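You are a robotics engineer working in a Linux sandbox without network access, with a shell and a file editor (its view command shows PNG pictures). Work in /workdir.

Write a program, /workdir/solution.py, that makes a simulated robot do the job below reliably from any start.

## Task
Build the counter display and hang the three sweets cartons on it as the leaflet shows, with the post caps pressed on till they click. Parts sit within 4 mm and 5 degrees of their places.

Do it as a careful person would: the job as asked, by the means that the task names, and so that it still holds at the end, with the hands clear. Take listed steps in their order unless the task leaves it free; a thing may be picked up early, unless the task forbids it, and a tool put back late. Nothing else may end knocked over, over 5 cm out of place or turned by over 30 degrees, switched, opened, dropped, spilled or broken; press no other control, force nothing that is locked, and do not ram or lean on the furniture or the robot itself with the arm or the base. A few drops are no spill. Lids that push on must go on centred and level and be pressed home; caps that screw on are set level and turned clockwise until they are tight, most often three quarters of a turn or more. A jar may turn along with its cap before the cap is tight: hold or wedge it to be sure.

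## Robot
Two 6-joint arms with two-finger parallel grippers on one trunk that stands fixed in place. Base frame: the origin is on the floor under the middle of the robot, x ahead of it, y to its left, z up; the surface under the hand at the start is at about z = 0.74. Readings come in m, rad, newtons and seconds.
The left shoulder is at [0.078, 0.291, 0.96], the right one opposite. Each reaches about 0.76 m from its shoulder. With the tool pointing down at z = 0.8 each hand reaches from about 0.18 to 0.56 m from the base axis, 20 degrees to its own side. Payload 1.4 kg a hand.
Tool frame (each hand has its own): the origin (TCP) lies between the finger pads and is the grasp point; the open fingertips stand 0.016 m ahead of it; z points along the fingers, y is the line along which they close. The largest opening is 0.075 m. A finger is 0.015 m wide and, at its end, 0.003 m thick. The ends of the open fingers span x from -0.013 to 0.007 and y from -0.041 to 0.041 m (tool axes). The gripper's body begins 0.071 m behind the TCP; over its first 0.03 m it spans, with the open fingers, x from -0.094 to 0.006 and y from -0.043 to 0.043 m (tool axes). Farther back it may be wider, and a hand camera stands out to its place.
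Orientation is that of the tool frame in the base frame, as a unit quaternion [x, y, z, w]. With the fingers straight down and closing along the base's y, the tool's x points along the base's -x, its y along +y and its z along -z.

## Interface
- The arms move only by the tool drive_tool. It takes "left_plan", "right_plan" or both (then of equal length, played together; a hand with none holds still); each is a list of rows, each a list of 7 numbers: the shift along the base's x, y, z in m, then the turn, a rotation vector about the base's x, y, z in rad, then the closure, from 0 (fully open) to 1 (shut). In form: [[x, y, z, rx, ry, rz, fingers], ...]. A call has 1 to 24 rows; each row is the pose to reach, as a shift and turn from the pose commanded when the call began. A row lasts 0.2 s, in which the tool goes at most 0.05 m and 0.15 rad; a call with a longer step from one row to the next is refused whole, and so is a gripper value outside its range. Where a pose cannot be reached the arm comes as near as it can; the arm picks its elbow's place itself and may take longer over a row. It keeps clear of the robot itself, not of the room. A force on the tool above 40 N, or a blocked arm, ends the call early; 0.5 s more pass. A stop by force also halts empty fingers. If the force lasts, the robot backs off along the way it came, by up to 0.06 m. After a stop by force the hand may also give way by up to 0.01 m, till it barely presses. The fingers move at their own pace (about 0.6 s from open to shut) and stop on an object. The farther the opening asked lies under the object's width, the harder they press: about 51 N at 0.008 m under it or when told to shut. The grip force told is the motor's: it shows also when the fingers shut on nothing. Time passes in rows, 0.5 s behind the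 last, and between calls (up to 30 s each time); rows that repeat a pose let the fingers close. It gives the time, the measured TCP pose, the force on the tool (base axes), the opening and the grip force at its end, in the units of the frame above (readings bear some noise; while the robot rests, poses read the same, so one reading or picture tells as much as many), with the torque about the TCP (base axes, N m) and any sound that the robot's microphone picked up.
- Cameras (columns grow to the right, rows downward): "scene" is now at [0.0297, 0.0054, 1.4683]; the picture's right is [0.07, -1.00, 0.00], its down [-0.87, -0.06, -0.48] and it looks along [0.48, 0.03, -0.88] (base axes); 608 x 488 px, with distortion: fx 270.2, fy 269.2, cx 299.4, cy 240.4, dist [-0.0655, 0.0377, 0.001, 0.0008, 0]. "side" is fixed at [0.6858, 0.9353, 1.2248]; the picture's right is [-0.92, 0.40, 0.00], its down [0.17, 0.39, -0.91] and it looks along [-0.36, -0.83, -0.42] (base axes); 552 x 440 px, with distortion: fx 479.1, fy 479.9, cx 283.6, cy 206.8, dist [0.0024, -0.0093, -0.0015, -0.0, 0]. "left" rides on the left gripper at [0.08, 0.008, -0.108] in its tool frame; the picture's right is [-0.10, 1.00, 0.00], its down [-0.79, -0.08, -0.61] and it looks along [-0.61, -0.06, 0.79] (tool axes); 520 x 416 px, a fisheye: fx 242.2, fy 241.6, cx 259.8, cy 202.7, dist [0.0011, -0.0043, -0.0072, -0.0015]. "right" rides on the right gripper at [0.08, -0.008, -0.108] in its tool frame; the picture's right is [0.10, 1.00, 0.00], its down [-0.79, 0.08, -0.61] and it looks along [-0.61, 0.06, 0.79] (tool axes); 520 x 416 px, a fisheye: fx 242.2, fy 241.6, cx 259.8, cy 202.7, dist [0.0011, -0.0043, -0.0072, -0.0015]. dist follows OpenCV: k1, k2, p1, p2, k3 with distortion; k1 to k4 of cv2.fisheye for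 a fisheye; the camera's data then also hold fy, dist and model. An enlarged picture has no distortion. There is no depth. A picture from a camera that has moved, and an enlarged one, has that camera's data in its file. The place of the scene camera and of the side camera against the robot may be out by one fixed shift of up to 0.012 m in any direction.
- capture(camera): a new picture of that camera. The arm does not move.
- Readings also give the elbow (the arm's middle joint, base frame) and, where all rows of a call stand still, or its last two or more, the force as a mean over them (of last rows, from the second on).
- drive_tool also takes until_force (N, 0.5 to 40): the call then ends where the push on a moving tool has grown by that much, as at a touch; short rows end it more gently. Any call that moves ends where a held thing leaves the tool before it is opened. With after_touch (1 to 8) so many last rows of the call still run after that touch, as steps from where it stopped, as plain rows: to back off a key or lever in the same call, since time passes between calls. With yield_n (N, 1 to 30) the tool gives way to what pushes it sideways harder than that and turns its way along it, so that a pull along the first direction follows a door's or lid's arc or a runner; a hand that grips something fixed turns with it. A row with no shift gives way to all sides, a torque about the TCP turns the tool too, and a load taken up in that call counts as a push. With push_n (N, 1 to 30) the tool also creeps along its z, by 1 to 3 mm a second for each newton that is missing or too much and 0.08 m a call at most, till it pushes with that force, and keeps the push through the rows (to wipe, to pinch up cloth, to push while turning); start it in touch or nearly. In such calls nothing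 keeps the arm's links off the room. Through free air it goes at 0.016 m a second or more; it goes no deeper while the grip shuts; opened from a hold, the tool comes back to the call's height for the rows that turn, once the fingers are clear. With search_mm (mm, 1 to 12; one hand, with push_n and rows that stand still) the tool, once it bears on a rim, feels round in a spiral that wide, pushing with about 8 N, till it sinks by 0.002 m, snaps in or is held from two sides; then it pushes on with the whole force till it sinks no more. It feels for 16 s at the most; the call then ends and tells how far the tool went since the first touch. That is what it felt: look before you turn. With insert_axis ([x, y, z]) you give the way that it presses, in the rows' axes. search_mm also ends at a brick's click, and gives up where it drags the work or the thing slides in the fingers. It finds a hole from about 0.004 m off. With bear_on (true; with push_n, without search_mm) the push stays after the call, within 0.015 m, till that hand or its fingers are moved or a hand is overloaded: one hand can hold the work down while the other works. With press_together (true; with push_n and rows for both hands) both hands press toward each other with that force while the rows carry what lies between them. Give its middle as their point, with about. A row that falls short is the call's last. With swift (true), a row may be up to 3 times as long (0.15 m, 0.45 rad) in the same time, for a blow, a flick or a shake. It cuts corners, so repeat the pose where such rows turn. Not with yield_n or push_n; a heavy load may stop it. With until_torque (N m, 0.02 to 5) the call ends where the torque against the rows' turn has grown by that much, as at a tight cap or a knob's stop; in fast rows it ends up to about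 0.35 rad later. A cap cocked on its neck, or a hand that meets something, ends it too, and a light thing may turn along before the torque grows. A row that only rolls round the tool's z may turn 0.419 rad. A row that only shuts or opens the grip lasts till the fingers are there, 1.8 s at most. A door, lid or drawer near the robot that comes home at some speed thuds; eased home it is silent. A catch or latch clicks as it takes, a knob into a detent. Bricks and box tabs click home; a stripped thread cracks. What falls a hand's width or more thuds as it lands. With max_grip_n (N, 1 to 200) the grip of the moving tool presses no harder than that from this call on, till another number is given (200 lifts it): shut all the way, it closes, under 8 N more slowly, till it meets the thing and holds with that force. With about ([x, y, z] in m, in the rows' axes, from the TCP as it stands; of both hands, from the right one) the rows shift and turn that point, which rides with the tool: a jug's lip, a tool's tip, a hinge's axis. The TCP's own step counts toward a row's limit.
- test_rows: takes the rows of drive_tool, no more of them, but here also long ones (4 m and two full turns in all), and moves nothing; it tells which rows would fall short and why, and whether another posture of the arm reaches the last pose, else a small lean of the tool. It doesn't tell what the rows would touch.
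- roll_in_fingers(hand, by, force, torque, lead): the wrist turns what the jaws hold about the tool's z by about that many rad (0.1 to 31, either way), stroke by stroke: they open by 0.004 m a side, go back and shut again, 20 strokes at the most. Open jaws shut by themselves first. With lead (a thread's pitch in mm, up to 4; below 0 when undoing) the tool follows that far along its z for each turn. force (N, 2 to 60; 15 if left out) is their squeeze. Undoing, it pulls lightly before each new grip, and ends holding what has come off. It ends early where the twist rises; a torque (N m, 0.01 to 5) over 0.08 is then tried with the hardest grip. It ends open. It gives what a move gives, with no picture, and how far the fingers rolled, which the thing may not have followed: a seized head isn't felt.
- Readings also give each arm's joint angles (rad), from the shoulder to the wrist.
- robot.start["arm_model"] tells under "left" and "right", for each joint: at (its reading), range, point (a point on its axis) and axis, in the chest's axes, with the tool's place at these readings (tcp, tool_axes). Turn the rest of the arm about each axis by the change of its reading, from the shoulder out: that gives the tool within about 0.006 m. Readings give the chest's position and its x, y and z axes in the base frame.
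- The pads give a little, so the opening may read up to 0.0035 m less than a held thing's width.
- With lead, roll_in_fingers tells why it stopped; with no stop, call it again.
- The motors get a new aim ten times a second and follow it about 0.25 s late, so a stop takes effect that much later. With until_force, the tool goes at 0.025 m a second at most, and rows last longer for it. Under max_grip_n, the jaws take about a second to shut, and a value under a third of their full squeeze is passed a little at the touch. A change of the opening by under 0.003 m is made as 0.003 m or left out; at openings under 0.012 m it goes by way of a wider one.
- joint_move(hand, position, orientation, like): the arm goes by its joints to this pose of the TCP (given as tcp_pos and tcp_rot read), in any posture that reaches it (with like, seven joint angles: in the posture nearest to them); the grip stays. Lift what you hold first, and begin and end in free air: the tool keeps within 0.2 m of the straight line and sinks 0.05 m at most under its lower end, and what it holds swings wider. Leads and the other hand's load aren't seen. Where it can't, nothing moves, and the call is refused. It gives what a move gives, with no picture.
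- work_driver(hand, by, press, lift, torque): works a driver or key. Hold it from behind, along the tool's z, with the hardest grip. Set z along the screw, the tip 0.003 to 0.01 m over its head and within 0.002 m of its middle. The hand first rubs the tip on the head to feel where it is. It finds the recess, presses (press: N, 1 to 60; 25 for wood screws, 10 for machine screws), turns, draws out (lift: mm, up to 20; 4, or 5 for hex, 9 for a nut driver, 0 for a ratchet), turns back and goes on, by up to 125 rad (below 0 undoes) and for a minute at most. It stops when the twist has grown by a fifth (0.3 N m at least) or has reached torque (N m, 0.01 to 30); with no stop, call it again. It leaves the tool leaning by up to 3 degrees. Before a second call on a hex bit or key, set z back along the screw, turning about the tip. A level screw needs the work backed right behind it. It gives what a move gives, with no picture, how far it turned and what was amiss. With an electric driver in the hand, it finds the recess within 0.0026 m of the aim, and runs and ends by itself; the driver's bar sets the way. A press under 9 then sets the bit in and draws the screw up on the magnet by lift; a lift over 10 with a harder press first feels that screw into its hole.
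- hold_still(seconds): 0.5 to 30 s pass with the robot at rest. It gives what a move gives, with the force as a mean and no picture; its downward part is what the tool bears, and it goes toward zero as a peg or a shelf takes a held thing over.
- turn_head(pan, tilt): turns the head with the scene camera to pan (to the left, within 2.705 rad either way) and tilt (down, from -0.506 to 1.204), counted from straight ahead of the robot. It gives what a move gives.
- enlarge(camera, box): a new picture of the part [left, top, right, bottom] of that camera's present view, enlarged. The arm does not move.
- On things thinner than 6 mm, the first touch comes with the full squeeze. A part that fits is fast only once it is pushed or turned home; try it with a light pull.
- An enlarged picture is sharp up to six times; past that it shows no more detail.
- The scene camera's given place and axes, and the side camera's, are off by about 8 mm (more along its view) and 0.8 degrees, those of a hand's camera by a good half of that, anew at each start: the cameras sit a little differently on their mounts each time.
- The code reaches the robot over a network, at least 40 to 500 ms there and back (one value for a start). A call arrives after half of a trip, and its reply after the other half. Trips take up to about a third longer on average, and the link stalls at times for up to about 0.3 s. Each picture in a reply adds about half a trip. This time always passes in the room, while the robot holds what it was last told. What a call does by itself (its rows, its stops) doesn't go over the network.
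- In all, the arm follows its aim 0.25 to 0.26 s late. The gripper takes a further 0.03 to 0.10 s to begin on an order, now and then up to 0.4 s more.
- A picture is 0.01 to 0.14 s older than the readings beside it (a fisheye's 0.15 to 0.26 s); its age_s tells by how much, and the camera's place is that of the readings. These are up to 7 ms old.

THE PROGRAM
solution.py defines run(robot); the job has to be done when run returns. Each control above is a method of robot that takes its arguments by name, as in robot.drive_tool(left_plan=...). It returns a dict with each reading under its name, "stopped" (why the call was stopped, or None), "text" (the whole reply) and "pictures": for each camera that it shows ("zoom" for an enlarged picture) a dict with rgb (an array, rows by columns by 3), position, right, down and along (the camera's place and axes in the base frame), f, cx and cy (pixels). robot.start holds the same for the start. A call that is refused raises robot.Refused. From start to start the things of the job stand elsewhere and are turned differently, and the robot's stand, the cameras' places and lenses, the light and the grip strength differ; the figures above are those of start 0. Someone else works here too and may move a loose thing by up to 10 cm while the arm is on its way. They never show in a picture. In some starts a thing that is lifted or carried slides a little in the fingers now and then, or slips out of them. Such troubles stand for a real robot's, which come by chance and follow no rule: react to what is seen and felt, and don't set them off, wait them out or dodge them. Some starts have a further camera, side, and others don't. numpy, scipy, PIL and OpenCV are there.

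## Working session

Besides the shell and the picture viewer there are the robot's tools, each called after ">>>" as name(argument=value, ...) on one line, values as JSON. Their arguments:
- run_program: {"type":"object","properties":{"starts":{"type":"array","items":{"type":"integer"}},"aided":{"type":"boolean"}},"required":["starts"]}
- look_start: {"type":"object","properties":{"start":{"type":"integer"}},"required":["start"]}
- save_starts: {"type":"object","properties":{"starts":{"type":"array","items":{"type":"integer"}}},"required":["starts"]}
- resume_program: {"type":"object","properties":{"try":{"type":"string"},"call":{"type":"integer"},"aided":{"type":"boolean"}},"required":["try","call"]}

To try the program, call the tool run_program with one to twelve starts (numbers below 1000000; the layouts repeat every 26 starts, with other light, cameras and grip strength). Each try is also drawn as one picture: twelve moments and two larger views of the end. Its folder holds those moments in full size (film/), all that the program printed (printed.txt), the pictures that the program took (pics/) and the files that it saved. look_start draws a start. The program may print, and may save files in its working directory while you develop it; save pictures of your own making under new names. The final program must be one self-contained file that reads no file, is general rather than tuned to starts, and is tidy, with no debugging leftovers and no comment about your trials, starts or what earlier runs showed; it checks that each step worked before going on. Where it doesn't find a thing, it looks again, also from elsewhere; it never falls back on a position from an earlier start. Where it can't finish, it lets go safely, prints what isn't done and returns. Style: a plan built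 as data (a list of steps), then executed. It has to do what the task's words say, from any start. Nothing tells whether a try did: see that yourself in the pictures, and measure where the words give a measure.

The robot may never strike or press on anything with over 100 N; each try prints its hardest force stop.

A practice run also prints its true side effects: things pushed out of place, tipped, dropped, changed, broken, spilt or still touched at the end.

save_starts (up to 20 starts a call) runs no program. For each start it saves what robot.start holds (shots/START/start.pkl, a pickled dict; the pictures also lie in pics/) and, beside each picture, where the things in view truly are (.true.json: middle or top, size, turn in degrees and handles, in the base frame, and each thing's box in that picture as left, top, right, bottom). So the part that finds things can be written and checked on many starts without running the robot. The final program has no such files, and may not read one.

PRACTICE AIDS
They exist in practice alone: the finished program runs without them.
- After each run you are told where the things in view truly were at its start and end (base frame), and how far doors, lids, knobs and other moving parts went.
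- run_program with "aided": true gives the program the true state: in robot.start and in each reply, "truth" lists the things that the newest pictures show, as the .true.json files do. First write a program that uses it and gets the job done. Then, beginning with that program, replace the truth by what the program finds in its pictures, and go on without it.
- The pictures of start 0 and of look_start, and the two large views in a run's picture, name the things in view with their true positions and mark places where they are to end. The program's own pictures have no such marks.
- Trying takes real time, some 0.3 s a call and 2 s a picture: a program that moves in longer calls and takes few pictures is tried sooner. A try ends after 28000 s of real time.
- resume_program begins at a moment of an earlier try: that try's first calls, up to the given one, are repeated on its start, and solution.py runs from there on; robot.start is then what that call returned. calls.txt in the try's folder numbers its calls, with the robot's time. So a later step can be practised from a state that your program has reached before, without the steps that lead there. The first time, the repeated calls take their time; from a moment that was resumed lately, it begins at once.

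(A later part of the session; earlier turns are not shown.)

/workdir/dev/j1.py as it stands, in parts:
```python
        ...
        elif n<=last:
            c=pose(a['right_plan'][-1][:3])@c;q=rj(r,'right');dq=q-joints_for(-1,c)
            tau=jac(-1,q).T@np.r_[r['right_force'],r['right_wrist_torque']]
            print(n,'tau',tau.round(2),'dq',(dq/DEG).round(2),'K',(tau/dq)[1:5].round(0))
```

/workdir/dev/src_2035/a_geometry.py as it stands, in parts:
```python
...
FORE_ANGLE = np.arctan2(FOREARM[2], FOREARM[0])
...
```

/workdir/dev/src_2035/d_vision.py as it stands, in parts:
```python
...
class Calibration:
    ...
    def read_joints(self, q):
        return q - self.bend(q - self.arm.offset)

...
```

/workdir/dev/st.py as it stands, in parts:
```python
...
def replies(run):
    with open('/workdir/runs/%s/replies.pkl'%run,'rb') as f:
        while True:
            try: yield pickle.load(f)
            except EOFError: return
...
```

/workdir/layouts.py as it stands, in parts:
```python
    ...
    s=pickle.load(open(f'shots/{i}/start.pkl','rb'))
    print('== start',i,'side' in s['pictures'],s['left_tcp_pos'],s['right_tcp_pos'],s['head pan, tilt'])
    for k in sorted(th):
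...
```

View /tmp/a.png

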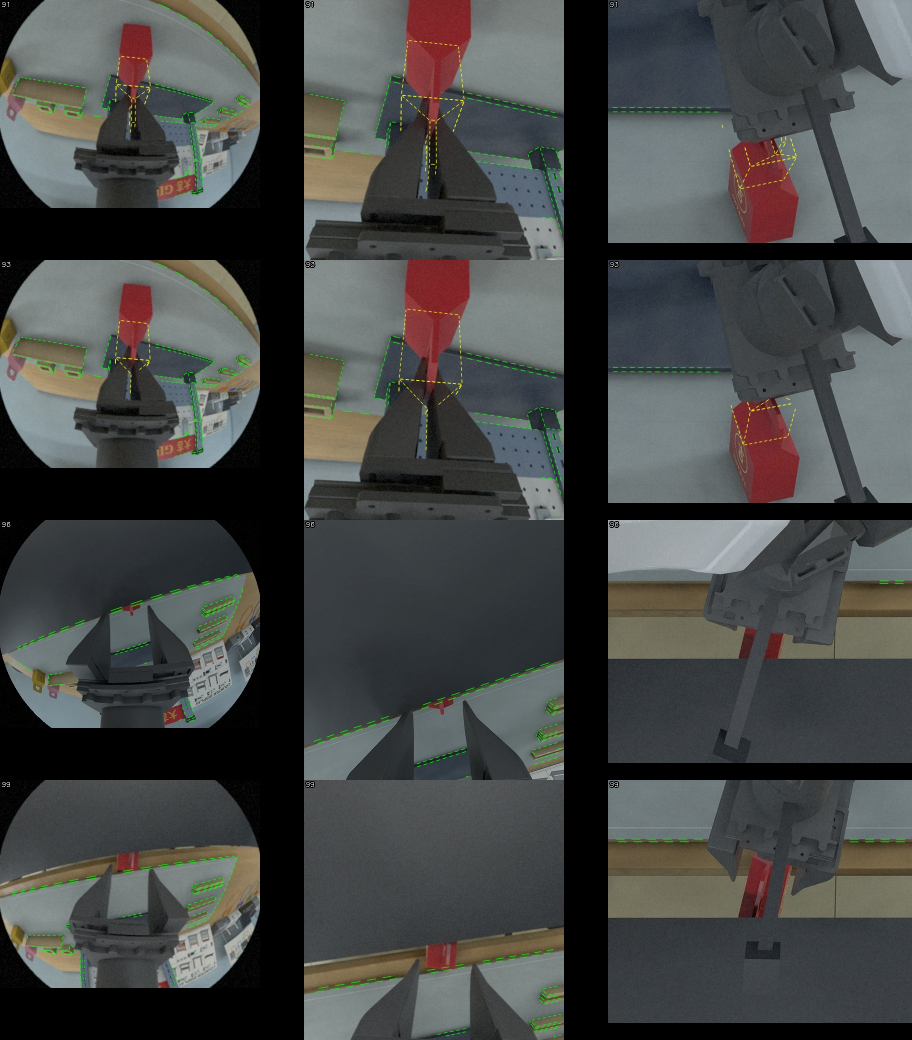

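```bash
cd /workdir/dev && python3 - <<'E'
from st import *
for n,c,a,r,p in replies('033_start332'):
    if n in (456,457,472,475,476,477,478): print(n,r['right_width'],r['right_finger_force'],r['right_force'],r['right_tcp_pos'],r['stopped'],[k for k in r if k not in('text',)][-6:] if n==477 else '')
prev=None
for n,c,a,r,p in replies('033_start328'):
    if n in (348,354,359):
        rows=np.array(a['right_plan']);print(n,len(rows),'dt',round(r['time_s']-prev['time_s'],1),'want',(np.array(prev['right_tcp_pos'])+rows[-1,:3]).round(3),'got',r['right_tcp_pos'],'q0',read_joints(prev,'right').round(2),'q',read_joints(r,'right').round(2));print((np.diff(rows[:,:3],axis=0)[-4:]*1e3).round(), r['text'][:60].replace('\n','|'),r['text'][-90:].replace('\n','|'))
    if 'time_s' in r: prev=r
print(FORE_ANGLE)
E
sed -n 95,147p ../src/a_geometry.py | cut -c1-160; grep -h "miss" ../runs/03[23]*/trace.txt | awk -F'[][]' '{split($4,a,",");m=sqrt(a[1]^2+a[2]^2+a[3]^2); if(m>12) print m,$0}' | cut -c1-170 | head -30
```

```text
456 0.0027 13.6 [-0.1, 1.4, 5.6] [0.3474, -0.0991, 0.8325] stopped in row 12 (right hand): the held thing left the tool; the commanded pose is now the measured one 
457 0.0027 14.4 [0.4, 1.7, 4.9] [0.3476, -0.0994, 0.8328] None 
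472 0.0101 16.8 [1.0, -3.3, 11.7] [0.342, -0.0507, 0.8321] None 
475 0.0222 12.2 [1.1, -1.0, 6.8] [0.3121, 0.0947, 0.8272] None 
476 0.0168 8.0 [1.9, -0.7, 2.1] [0.3082, 0.1067, 0.8312] None 
477 0.0094 0.6 [1.4, 1.8, -0.6] [0.3094, 0.0928, 0.8316] None ['right_elbow', "right joints allow a turn about the tool's z of", 'chest position', 'chest axes', 'head pan, tilt', 'truth']
478 0.0027 12.1 [0.4, 0.4, -1.2] [0.2933, 0.0895, 0.876] None 
348 14 dt 4.3 want [ 0.437 -0.003  1.111] got [0.456, 0.0064, 1.1226] q0 [ 0.53  0.88  1.12  0.54  0.98 -0.67] q [ 0.5   0.71  0.4   1.4   0.89 -0.88]
[[-11.   6. -12.]
 [-15.   6. -14.]
 [ -9.   2.  -7.]
 [ -3.   1.  -2.]] time_s: 548.9|left_tcp_pos: [0.1797, 0.5388, 1.0617]|left_tc est axes: [[1.0, 0.0, 0.0], [0.0, 1.0, 0.0], [0.0, 0.0, 1.0]]|head pan, tilt: [0.0, 0.948]
354 3 dt 2.9 want [ 0.437 -0.001  1.11 ] got [0.4414, 0.0025, 1.1091] q0 [ 0.5   0.71  0.4   1.4   0.89 -0.88] q [ 0.51  0.69  0.48  1.43  0.91 -0.86]
[[-8. -3. -6.]
 [-3. -1. -2.]] time_s: 551.8|left_tcp_pos: [0.1797, 0.5387, 1.0617]|left_tc est axes: [[1.0, 0.0, 0.0], [0.0, 1.0, 0.0], [0.0, 0.0, 1.0]]|head pan, tilt: [0.0, 0.948]
359 18 dt 5.5 want [ 0.452 -0.425  0.877] got [0.4308, -0.4374, 0.8661] q0 [ 0.51  0.69  0.48  1.43  0.91 -0.86] q [-0.64  0.65  1.58  0.92  0.66 -0.8 ]
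[[-19. -28. -22.]
 [-23. -24. -21.]
 [-14. -12. -11.]
 [ -4.  -3.  -3.]] time_s: 557.3|left_tcp_pos: [0.1797, 0.5387, 1.0617]|left_tc est axes: [[1.0, 0.0, 0.0], [0.0, 1.0, 0.0], [0.0, 0.0, 1.0]]|head pan, tilt: [0.0, 0.948]
0.2401710078601731
# ---------------------------------------------------------------- arms

DOWN = np.diag([-1.0, 1, -1])
JOINT_LOW = np.array([-2.583, -1.5359, 0.035, -1.5359, 0.035, -2.0595])
JOINT_HIGH = np.array([3.019, 2.0595, 3.054, 1.5359, 3.1067, 2.0595])
UPPER, FOREARM, WRIST = 0.264, np.array([0.245, 0, 0.06]), 0.074
FORE_ANGLE = np.arctan2(FOREARM[2], FOREARM[0])
WRIST_TO_TCP = np.array([0.044, 0, 0.1663])
STIFFNESS = np.array([350, 350, 300, 12.5, 13.5, 13.5])     # N m per rad
PARKED = np.array([-1.1, -0.05, 1.55, 1.35, np.pi / 2, 0])


def links(side, q):
    """Frames of the six links in the shoulder's frame; the last is the tool's. side: 1 left, -1 right."""
    q = np.moveaxis(q, -1, 0)
    steps = (pose(R=rot(Z, -side * q[0])),
             pose([0.02, 0, 0], rot(Y, q[1])),
             pose([0, 0, UPPER], rot(Y, q[2] - np.pi / 2)),
             pose(FOREARM, rot(Y, q[3] - np.pi / 2)),
             pose([0, 0, -WRIST], rot(X, side * (q[4] - np.pi / 2))),
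             pose(R=rot(Z, side * q[5]) @ DOWN) @ pose(WRIST_TO_TCP))
    return list(itertools.accumulate(steps, np.matmul))


def joints_for(side, T):
    """Joint angles for tool poses in the shoulder's frame. Out of reach, the elbow is left straight."""
    R = T[..., :3, :3]
    W = T[..., :3, 3] - R @ WRIST_TO_TCP
    azimuth = np.arctan2(W[..., 1], W[..., 0])
    R = rot(Z, -azimuth) @ R
    pitch, yaw = np.arctan2(R[..., 0, 2], -R[..., 2, 2]), np.arcsin(np.clip(R[..., 1, 2], -1, 1))
    out = np.hypot(W[..., 0], W[..., 1]) - 0.02 - WRIST * np.sin(pitch)
    up = W[..., 2] + WRIST * np.cos(pitch)
    far = np.hypot(out, up)
    shoulder = np.arctan2(out, up) - np.arccos(np.clip((UPPER**2 + far**2 - FOREARM @ FOREARM) / (2 * UPPER * far), -1, 1))
    lean = FORE_ANGLE - np.arctan2(up - UPPER * np.cos(shoulder), out - UPPER * np.sin(shoulder))
    M = rot(X, -yaw) @ rot(Y, pitch) @ R @ DOWN
    return np.stack([-side * azimuth, shoulder, lean - shoulder + np.pi / 2, np.pi / 2 - pitch - lean,
                     np.pi / 2 + side * yaw, side * np.arctan2(M[..., 1, 0], M[..., 0, 0])], -1)


def gravity_load(side, q):
    """Torque of the arm's own weight about each joint."""
    F = links(side, q)
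    masses = ((1, 1.2, [0, 0, 0.13]), (2, 1.0, [0.12, 0, 0.05]), (3, 0.45, [0.01, 0, -0.06]),
              (4, 0.4, [0, 0, -0.035]), (5, 0.6, [-0.04, 0, -0.085]))
    axes = (-side * Z, F[1][:3, 1], F[2][:3, 1], F[3][:3, 1], side * F[4][:3, 0], side * F[4][:3, 2])
    load = np.zeros(6)
    for link, mass, centre in masses:
        for j in range(link + 1):
            r = apply(F[link], centre) - F[min(j, 4)][:3, 3]
            load[j] += 9.81 * mass * (r[0] * axes[j][1] - r[1] * axes[j][0])
    return load
17.6233 [390 628/1101]       miss l 3 [13.2, -5.5, 10.3] [-2.6, -3.7, 0.5] dq [-0.36, -0.47, -0.86, -2.68, -2.02, 0.42]
21.7499 [391 629/1104]       miss l 3 [16.3, -6.4, 12.9] [-3.3, -4.6, 0.6] dq [-0.53, -0.65, -1.08, -3.27, -2.57, 0.38]
16.3282 [432 697/1203]       miss r 3 [5.0, 10.0, 11.9] [2.9, -1.8, 0.3] dq [0.27, -0.16, -1.22, -1.53, -1.78, 0.47]
27.0564 [433 698/1206]       miss r 3 [10.4, 17.0, 18.3] [5.5, -3.1, 0.2] dq [0.15, -0.47, -1.24, -3.56, -3.61, 0.85]
34.4211 [434 700/1208]       miss r 3 [12.6, 22.6, 22.7] [6.9, -4.0, 0.2] dq [0.37, -0.7, -1.49, -4.52, -4.43, 1.15]
16.3343 [296 412/822]       miss r 6 [3.6, 5.9, 14.8] [3.3, -1.9, 1.7] dq [-0.27, 0.06, -1.29, -1.69, -2.91, -0.28]
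21.0074 [297 414/825]       miss r 3 [5.1, 8.1, 18.7] [4.3, -2.9, 2.2] dq [-0.27, -0.11, -1.25, -2.64, -3.54, -0.62]
28.7117 [298 415/829]       miss r 3 [7.4, 11.6, 25.2] [5.7, -4.2, 2.8] dq [-0.27, -0.43, -1.22, -4.1, -4.49, -0.67]
13.333 [407 565/1109]       miss l 3 [7.4, -5.0, 9.9] [-1.9, -2.5, -0.1] dq [-0.01, -0.44, -0.46, -1.81, -1.72, 0.37]
24.041 [408 566/1112]       miss l 3 [14.2, -9.7, 16.8] [-3.7, -5.0, -0.0] dq [-0.01, -1.08, -0.2, -4.0, -3.3, 0.75]
31.0474 [409 567/1115]       miss l 3 [19.6, -12.3, 20.7] [-4.8, -6.5, -0.1] dq [-0.12, -1.23, -0.33, -5.31, -4.43, 0.7]
37.58 [410 569/1118]       miss l 3 [22.9, -15.9, 25.2] [-6.1, -7.6, -0.1] dq [-0.12, -1.5, -0.57, -6.0, -5.67, 0.88]
19.5233 [472 661/1269]       miss r 3 [8.4, 8.2, 15.6] [3.1, -3.0, 0.4] dq [0.02, -0.36, -0.97, -2.61, -1.92, 0.38]
32.7298 [473 662/1272]       miss r 3 [14.8, 15.4, 24.8] [5.7, -5.0, 0.6] dq [0.02, -0.72, -1.13, -4.9, -3.72, 0.78]
42.6523 [474 664/1274]       miss r 3 [19.2, 21.7, 31.3] [7.6, -6.2, 0.7] dq [0.13, -0.8, -1.63, -6.22, -5.07, 1.15]
12.508 [37 67/115]       miss r 9 [-1.3, -1.0, -12.4] [-0.9, 1.7, -0.3] dq [0.09, 0.59, 0.44, 0.85, 0.4, -0.19]
12.5403 [52 81/144]       miss r 3 [1.0, -0.1, 12.5] [2.1, -1.5, -0.3] dq [-0.05, -0.78, 0.57, -2.69, 0.28, -0.37]
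19.2702 [53 82/145]       miss r 3 [2.2, 4.1, 18.7] [4.2, -2.2, 0.2] dq [-0.05, -0.65, -0.29, -3.27, -0.19, 0.6]
12.5495 [132 177/348]       miss r 3 [1.7, 2.4, 12.2] [1.7, -2.3, 0.2] dq [0.03, -0.18, 0.15, -2.88, 0.02, -0.47]
26.612 [133 178/351]       miss r 3 [5.2, 6.0, 25.4] [3.3, -4.4, 0.7] dq [-0.1, -0.63, 0.06, -5.08, -0.39, -0.9]
15.9853 [380 522/1003]       miss l 3 [11.9, -2.4, 10.4] [-1.4, -3.6, 0.5] dq [-0.16, -0.58, -0.19, -2.97, -0.77, 0.56]
26.9891 [381 523/1006]       miss l 3 [20.0, -6.0, 17.1] [-2.6, -5.8, 0.7] dq [-0.16, -0.53, -1.2, -4.25, -1.65, 1.05]
34.8782 [382 524/1008]       miss l 3 [26.3, -9.6, 20.8] [-3.2, -7.7, 0.8] dq [0.07, -0.95, -0.93, -6.1, -1.96, 1.42]
24.135 [454 627/1179]       miss r 3 [15.5, 5.7, 17.6] [1.5, -4.8, 0.2] dq [-0.09, -0.09, -1.54, -3.19, 0.98, -0.7]
40.6438 [455 628/1182]       miss r 3 [27.2, 11.8, 27.8] [2.7, -8.5, 0.8] dq [0.02, -0.48, -1.74, -6.34, 1.69, -1.43]
50.9551 [456 629/1184]       miss r 3 [34.5, 15.6, 34.1] [3.7, -10.7, 1.0] dq [0.01, -0.77, -2.02, -8.12, 1.94, -1.69]
19.5742 [340 564/1038]       miss l 16 [8.5, 17.1, -4.3] [1.9, -2.4, 1.3] dq [-2.5, -0.05, -0.36, 0.3, 2.32, -2.26]
12.5256 [426 694/1246]       miss l 3 [6.3, -4.6, 9.8] [-2.1, -2.0, 0.1] dq [-0.11, -0.18, -0.88, -1.14, -1.93, 0.54]
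23.7289 [427 696/1249]       miss l 3 [13.9, -8.8, 17.1] [-3.8, -4.6, 0.1] dq [-0.17, -0.73, -0.73, -3.41, -3.47, 0.69]
31.1687 [428 697/1252]       miss l 3 [18.2, -12.5, 22.0] [-4.9, -6.0, -0.1] dq [-0.12, -0.91, -1.08, -4.36, -4.56, 0.76]
```

```bash
cd /workdir && cat dev/main_drop.py | cut -c1-200; cat dev/drops.txt; cat dev/main_resume.py | cut -c1-200; cat src/b_shapes.py | sed -n 1,250p | cut -c1-170
```

```text
import sys; sys.path[:0]=['/workdir/src','/workdir/dev']
from g_job import *
import g_job
_run=g_job.run
def run(robot):
    rng=np.random.default_rng(int(abs(sum(robot.start['left_joint angles'])*1e4+robot.start['pictures']['scene']['rgb'].sum())))
    n,*kinds=open('/workdir/dev/drops.txt').read().split()
    todo=list(rng.choice(kinds,int(n),replace=False));TRACE.say('WILL DROP',*todo);drive=Hand.drive
    def dropping(s,postures,**o):
        if s.part and s.part.kind in todo and len(postures)>5 and not o and rng.random()<.5:
            todo.remove(s.part.kind);k=rng.integers(1,len(postures));drive(s,postures[:k]);TRACE.say('DROP',s.part.name,(s.part.middle*1e3).round())
            s.fingers(1-opening(s.grasp.width)/OPEN);s.fingers(1);postures=postures[k:]
        return drive(s,postures,**o)
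    Hand.drive=dropping
    _run(robot)
2 post plain notched sign
import sys; sys.path[:0]=['/workdir/src','/workdir/dev']
from g_job import *
def run(robot):
    import os
    path,last,*lost=[l for l in open('/workdir/dev/resume.txt') if os.getcwd().split('_')[-1]+'/' in l][0].split()
    job=TRACE.load(robot,'/workdir/runs/'+path);Eyes.survey=lambda self:None
    job.world.grasps={kind: all_grasps(kind) for kind in PINCHES}
    for h in job.hands: h.baffled=0
    for p in job.world.parts:
        if p.kind in lost:
            p.lose()
            if lost[1:]: p.last=at(*np.array(lost[1:],float))
    import g_job;g_job.MOST_SETBACKS=3
    job.plan=PLAN[:int(last)];job.execute();job.leave()
from a_geometry import *  # DEV


# ---------------------------------------------------------------- shapes

FACES, GROUP = 12, 16
FAR = 0.04
BATCH = 250     # poses or points that are worked on at once, to spare memory


class Shape:
    """Edges to look for, convex solids that hide and obstruct, and surface points that must stay clear."""

    def __init__(self, *pieces, spacing=10, pad=0):
        edges = [e for edges, _ in pieces for e in edges]
        self.edges = np.array([e[:2] for e in edges], float).reshape(-1, 2, 3) * MM
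        self.radii = np.array([e[2] if len(e) > 2 else 0 for e in edges]) * MM
        hulls = [ConvexHull(np.array(v, float) * MM) for _, solids in pieces for v in solids]
        self.planes = np.array([self._planes(h) for h in hulls]).reshape(-1, FACES, 4)
        self.corners = np.vstack([h.points for h in hulls] or [self.edges.reshape(-1, 3)])
        self.hulls = [h.points for h in hulls]
        self.centre = (self.corners.min(0) + self.corners.max(0)) / 2
        self.radius = norm(self.corners - self.centre, axis=1).max()
        self.pad = pad * MM
        if hulls:
            groups = np.array(self._groups(np.vstack([self._skin(h, spacing * MM) for h in hulls])))
            self.points = groups.reshape(-1, 3)
            self.groups = np.ascontiguousarray(np.insert(groups, 3, 1, axis=2).transpose(0, 2, 1), np.float32)
            self.middles = self.groups.mean(2)
            self.spreads = norm(self.groups - self.middles[..., None], axis=1).max(1)

    def bare(self):
        """The same shape with no edges to look for."""
        other = copy.copy(self)
        other.edges, other.radii = self.edges[:0], self.radii[:0]
        return other

    def grown(self, by):
        """The same shape, hiding so much more all round."""
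        other = copy.copy(self)
        other.planes = self.planes - [0, 0, 0, by]
        return other

    @staticmethod
    def _planes(hull):
        bounds = np.vstack([np.c_[np.eye(3), -hull.max_bound], np.c_[-np.eye(3), hull.min_bound]])
        planes = np.unique(hull.equations.round(6) + 0.0, axis=0)
        extra = [b for b in bounds if (planes[:, :3] @ b[:3]).max() < 0.999]
        return np.resize(np.vstack([planes, *extra]), (FACES, 4))

    @staticmethod
    def _skin(hull, spacing):
        found = []
        for a, b, c in hull.points[hull.simplices]:
            for u in np.linspace(0, 1, int(max(norm(b - a), norm(c - a)) / spacing * 2) + 2):
                found.append(np.linspace(a + u * (b - a), a + u * (c - a), int(u * norm(c - b) / spacing * 2) + 2))
        found = np.vstack(found)
        depth = np.sort(found @ Shape._planes(hull)[:, :3].T + Shape._planes(hull)[:, 3], axis=1)
        found = found[np.argsort(-(depth > -1e-6).sum(1), kind="stable")]
        return np.vstack([hull.points, found[np.unique((found / spacing).round(), axis=0, return_index=True)[1]]])

    @staticmethod
    def _groups(points):
        if len(points) <= GROUP:
            return [np.resize(points, (GROUP, 3))]
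        points = points[np.argsort(points[:, np.ptp(points, axis=0).argmax()])]
        half = GROUP * max(1, round(len(points) / GROUP / 2))
        return Shape._groups(points[:half]) + Shape._groups(points[half:])


def loop(P):
    return [(P[i - 1], P[i]) for i in range(len(P))]


def prism(A, B):
    return loop(A) + loop(B) + list(zip(A, B)), [list(A) + list(B)]


def rect(x, y, z):
    return [(x[0], y[0], z), (x[1], y[0], z), (x[1], y[1], z), (x[0], y[1], z)]


def box(x, y, z):
    return prism(rect(x, y, z[0]), rect(x, y, z[1]))


def plate(x, outline):
    return prism(*[[(face, y, z) for y, z in outline] for face in x])


def rounded(edges, radius):
    """The outlines of rods along these edges, which lie to either side as seen from the camera."""
    return [(a, b, s * radius) for a, b in edges for s in (1, -1)]


def span(half, middle=0):
    return middle - half, middle + half


def lines(piece):
    return piece[0], []


def solid(piece):
    return [], piece[1]


def planes_of(bodies):
    """The solids of (shape, pose) pairs as planes in the outer frame."""
    return np.concatenate([np.zeros((0, FACES, 4))] + [shape.planes @ inv(T) for shape, T in bodies])


def gap(shape, T, planes):
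    """For each of the poses T, how far the shape stays from the solids; at most FAR."""
    out = np.full(len(T), FAR)
    if not len(planes) or not len(T):
        return out
    if len(T) > 2 * BATCH:
        return np.concatenate([gap(shape, some, planes) for some in np.array_split(T, len(T) // BATCH)])
    planes, T = planes.astype(np.float32), T.astype(np.float32)
    centres = T @ np.append(shape.centre, 1).astype(np.float32)
    s, i = np.nonzero((np.swapaxes(planes, 0, 1) @ centres.T).max(0) < FAR + shape.radius + shape.pad)
    local = planes[s] @ T[i]
    g, k = np.nonzero((shape.middles @ local.transpose(1, 2, 0)).max(0) < FAR / 2 + shape.spreads[:, None] + shape.pad)
    distances = np.ascontiguousarray(np.swapaxes(local[k] @ shape.groups[g], 0, 1))
    np.minimum.at(out, i[k], distances.max(0).min(1) - shape.pad)
    return out


def hidden(P, eye, planes, skin=0.0004):
    """Which points have a solid between them and the eye."""
    if len(P) > 2 * BATCH:
        return np.concatenate([hidden(some, eye, planes, skin) for some in np.array_split(P, len(P) // BATCH)])
    at_eye = planes @ np.append(eye, 1)
    outside = at_eye.max(1) + 2 * min(skin, 0) > 0
    planes, at_eye = planes[outside], at_eye[outside]
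    height = (planes[..., :3] @ P.T + planes[..., 3:] + skin).astype(np.float32)
    rise = at_eye[..., None].astype(np.float32) + skin - height
    t = -height / np.where(np.abs(rise) < 1e-9, 1e-9, rise)
    return (np.where(rise < 0, t, 0).max(1).clip(0) < np.where(rise >= 0, t, 1).min(1).clip(None, 1)).any(0)


# ---------------------------------------------------------------- the robot's shape

OPEN = 0.075
HAND_SIGHT = np.array([-0.61, 0, 0.79])


def finger(s, z, x, thick, **kw):
    return Shape(solid(prism(*[rect((x[i], 7), (0, s * thick[i]), z[i]) for i in (0, 1)])), **kw)


FINGERS = {s: [finger(s, (16, -15), (-5, -34), (3, 10), spacing=3.5),
               finger(s, (-15, -62), (-34, -100), (10, 29), spacing=9, pad=0.5)] for s in (1, -1)}
PADS = Shape(solid(box((-7, 7), span(0.5), (-15, 16))), spacing=2)      # the space midway between the pads
PALM = Shape(solid(box((-94, 7), span(43), (-85, -62))), solid(box((-90, -12), span(31), (-190, -85))),
             solid(box((-15, 75), span(14), (-131, -117))), solid(box((71, 105), span(23), (-140, -104))), spacing=12, pad=3)
LIMBS = [Shape(solid(box(*size)), spacing=28, pad=8) for size in (
    (span(45, 10), span(48), (-110, 40)), (span(42), span(46), (-40, 305)),
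    ((-10, 250), span(38), (18, 98)), ((-35, 100), span(38), (-108, 38)))]


def hand_bodies(T, width):
    """The hand's shapes with their poses, for tool poses T and openings."""
    shift = np.asarray(width)[..., None] * Y / 2
    return [(PALM, T)] + [(shape, T @ pose(s * shift)) for s in (1, -1) for shape in FINGERS[s]]


TRUNK = Shape(solid(box((-80, 138), span(455), (795, 848))), solid(box((-65, 15), span(40), (848, 1400))),
              solid(box((-70, 70), span(70), (1400, 1520))))
# The arms refuse to come nearer to the trunk than this, going by their own readings.
GUARD = Shape(solid(prism(*[[(x, y, z) for x, z in ((-100, 775), (148, 775), (160, 787), (160, 858), (148, 870), (-100, 870))]
                            for y in span(478)])), solid(box((-65, 40), span(65), (848, 1400))), spacing=2000)


# ---------------------------------------------------------------- the kit

TABLE_Z, MAT_Z = -9, 749
POST_X, POST_Y, POST_TOP = 25, 120, 260
FIRST_SLOT, SLOT_PITCH, SLOTS = 45, 20, 9
NOTCHES = (70, 0, -70)
HOLDERS = ((95, -230), (95, -320))
RACK_Y, RACKS = 315, {"sign": -120, "plain": -30, "notched": 60}
RAIL_Y, RAIL_TOP = (-220, -290, -360), 50
MAT_X, MAT_Y = (-210, 150), span(450)

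TABLE_X, TABLE_Y = (-255, 470), (-630, 560)
MAT = Shape(box(MAT_X, MAT_Y, (TABLE_Z + 0.5, 0)), spacing=1000)
STANDS = Shape(*[box(span(21.5, x), span(23.5, y), (0, 30)) for x, y in HOLDERS],
               *[box((x + s * 4, x + s * 11.7), span(70, RACK_Y), (0, 17.5)) for x in RACKS.values() for s in (-1, 1)],
               box(span(3), span(95, RAIL_Y[1]), (0, RAIL_TOP)), spacing=1000)
FOOT = Shape(box(span(64.7), span(149.8), (2.3, 9.8)),
             *[box(span(13.8, POST_X), span(15.8, s * POST_Y), (9.8, 45)) for s in (-1, 1)], spacing=1000)
TABLE = Shape(solid(box((-250, 600), (-600, 1500), (-60, TABLE_Z))), spacing=2000)
ROOM = Shape(solid(prism(rect((165, 420), (40, 520), TABLE_Z), rect((260, 420), (40, 520), 270))),
             solid(box((170, 500), (480, 1200), (TABLE_Z, 150))), solid(box((-40, 170), (540, 1200), (TABLE_Z, 10))),
             solid(box((480, 600), span(1500), (-100, 1500))), spacing=2000)


def slots():
    return [(loop([(x, -2.5, z - 5.5), (x, 2.5, z - 5.5), (x, 2.5, z + 5.5), (x, -2.5, z + 5.5)]), [])
            for x in (-10.1, 10.1) for z in FIRST_SLOT + SLOT_PITCH * np.arange(SLOTS)]


def notched_board():
    top = [(-114, 85)]
    for y in sorted(NOTCHES):
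        top += [(y - 12.5, 85), (y - 10.5, 81), (y - 10.5, 77), (y + 10.5, 77), (y + 10.5, 81), (y + 12.5, 85)]
    top.append((114, 85))
    teeth = [solid(plate(span(3), t)) for t in ([(-114, 77)] + top[:4], top[4:10], top[10:16], top[16:] + [(114, 77)])]
    return Shape(lines(plate(span(3), [(-114, 0)] + top + [(114, 0)])), solid(box(span(3), span(114), (0, 77))), *teeth)


def carton():
    tab = [(-26, 65), (-26, 89), (-19, 96), (19, 96), (26, 89), (26, 65)]
    hole = [(-12, 71), (-12, 80), (0, 88), (12, 80), (12, 71)]
    frame = ([(-26, 65), (-26, 71), (26, 71), (26, 65)], [(-26, 88), (-26, 89), (-19, 96), (19, 96), (26, 89), (26, 88)],
             *[[(s * 26, 71), (s * 26, 88), (s * 12, 88), (s * 12, 71)] for s in (1, -1)])
    return Shape(box(span(17), span(26), (0, 50)), prism(rect(span(17), span(26), 50), rect(span(1.5), span(26), 65.5)),
                 lines(plate(span(1.5), tab)), lines(plate(span(1.5), hole)), *[solid(plate(span(1.5), f)) for f in frame])


def hook():
    def rod(a, b):
        ring = [2 * np.array([0, np.cos(t), np.sin(t)]) for t in np.arange(4) * np.pi / 2]
        return rounded([(a, b)], 2), [[end + r for end in (a, b) for r in ring]]

    root, knee, tip = np.array([[-6.7, 0, -30], [-52.8, 0, -30], [-59.4, 0, -24.8]])
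    end = tip + 2.05 * rot(unit(tip - knee), np.arange(8) * np.pi / 4) @ Y
    return Shape(box((-6.7, -3.7), span(10), (-40, 0)), box(span(6.7), span(10), (0, 4)), box((3.7, 6.7), span(10), (-17, 0)),
                 rod(root, knee), rod(knee, tip), (loop(end), []), spacing=5)


def cap():
    crown = rounded(loop(rect(span(10.2), span(12.2), 13)), 2)
    mouth = loop(rect(span(10.3), span(12.3), 0))
    return Shape(box(span(12.35), span(14.35), (0, 8)), (crown + mouth, []), solid(box(span(12.5), span(14.5), (8, 13.2))),
                 solid(prism(rect(span(12.5), span(14.5), 13.2), rect(span(10.6), span(12.6), 15.2))), spacing=6)


SHAPES = {
    "foot": FOOT,
    "post": Shape(box((-10, -3.4), span(12), (0, 250)), box((3.4, 10), span(12), (0, 250)),
                  solid(box(span(4), span(5), (0, 250))), *slots()),
    "plain": Shape(box(span(3), span(114), (0, 70))),
    "notched": notched_board(),
    "sign": Shape(box(span(3), span(114), (0, 50))),
    "hook": hook(),
    "cap": cap(),
    "carton": carton(),
```

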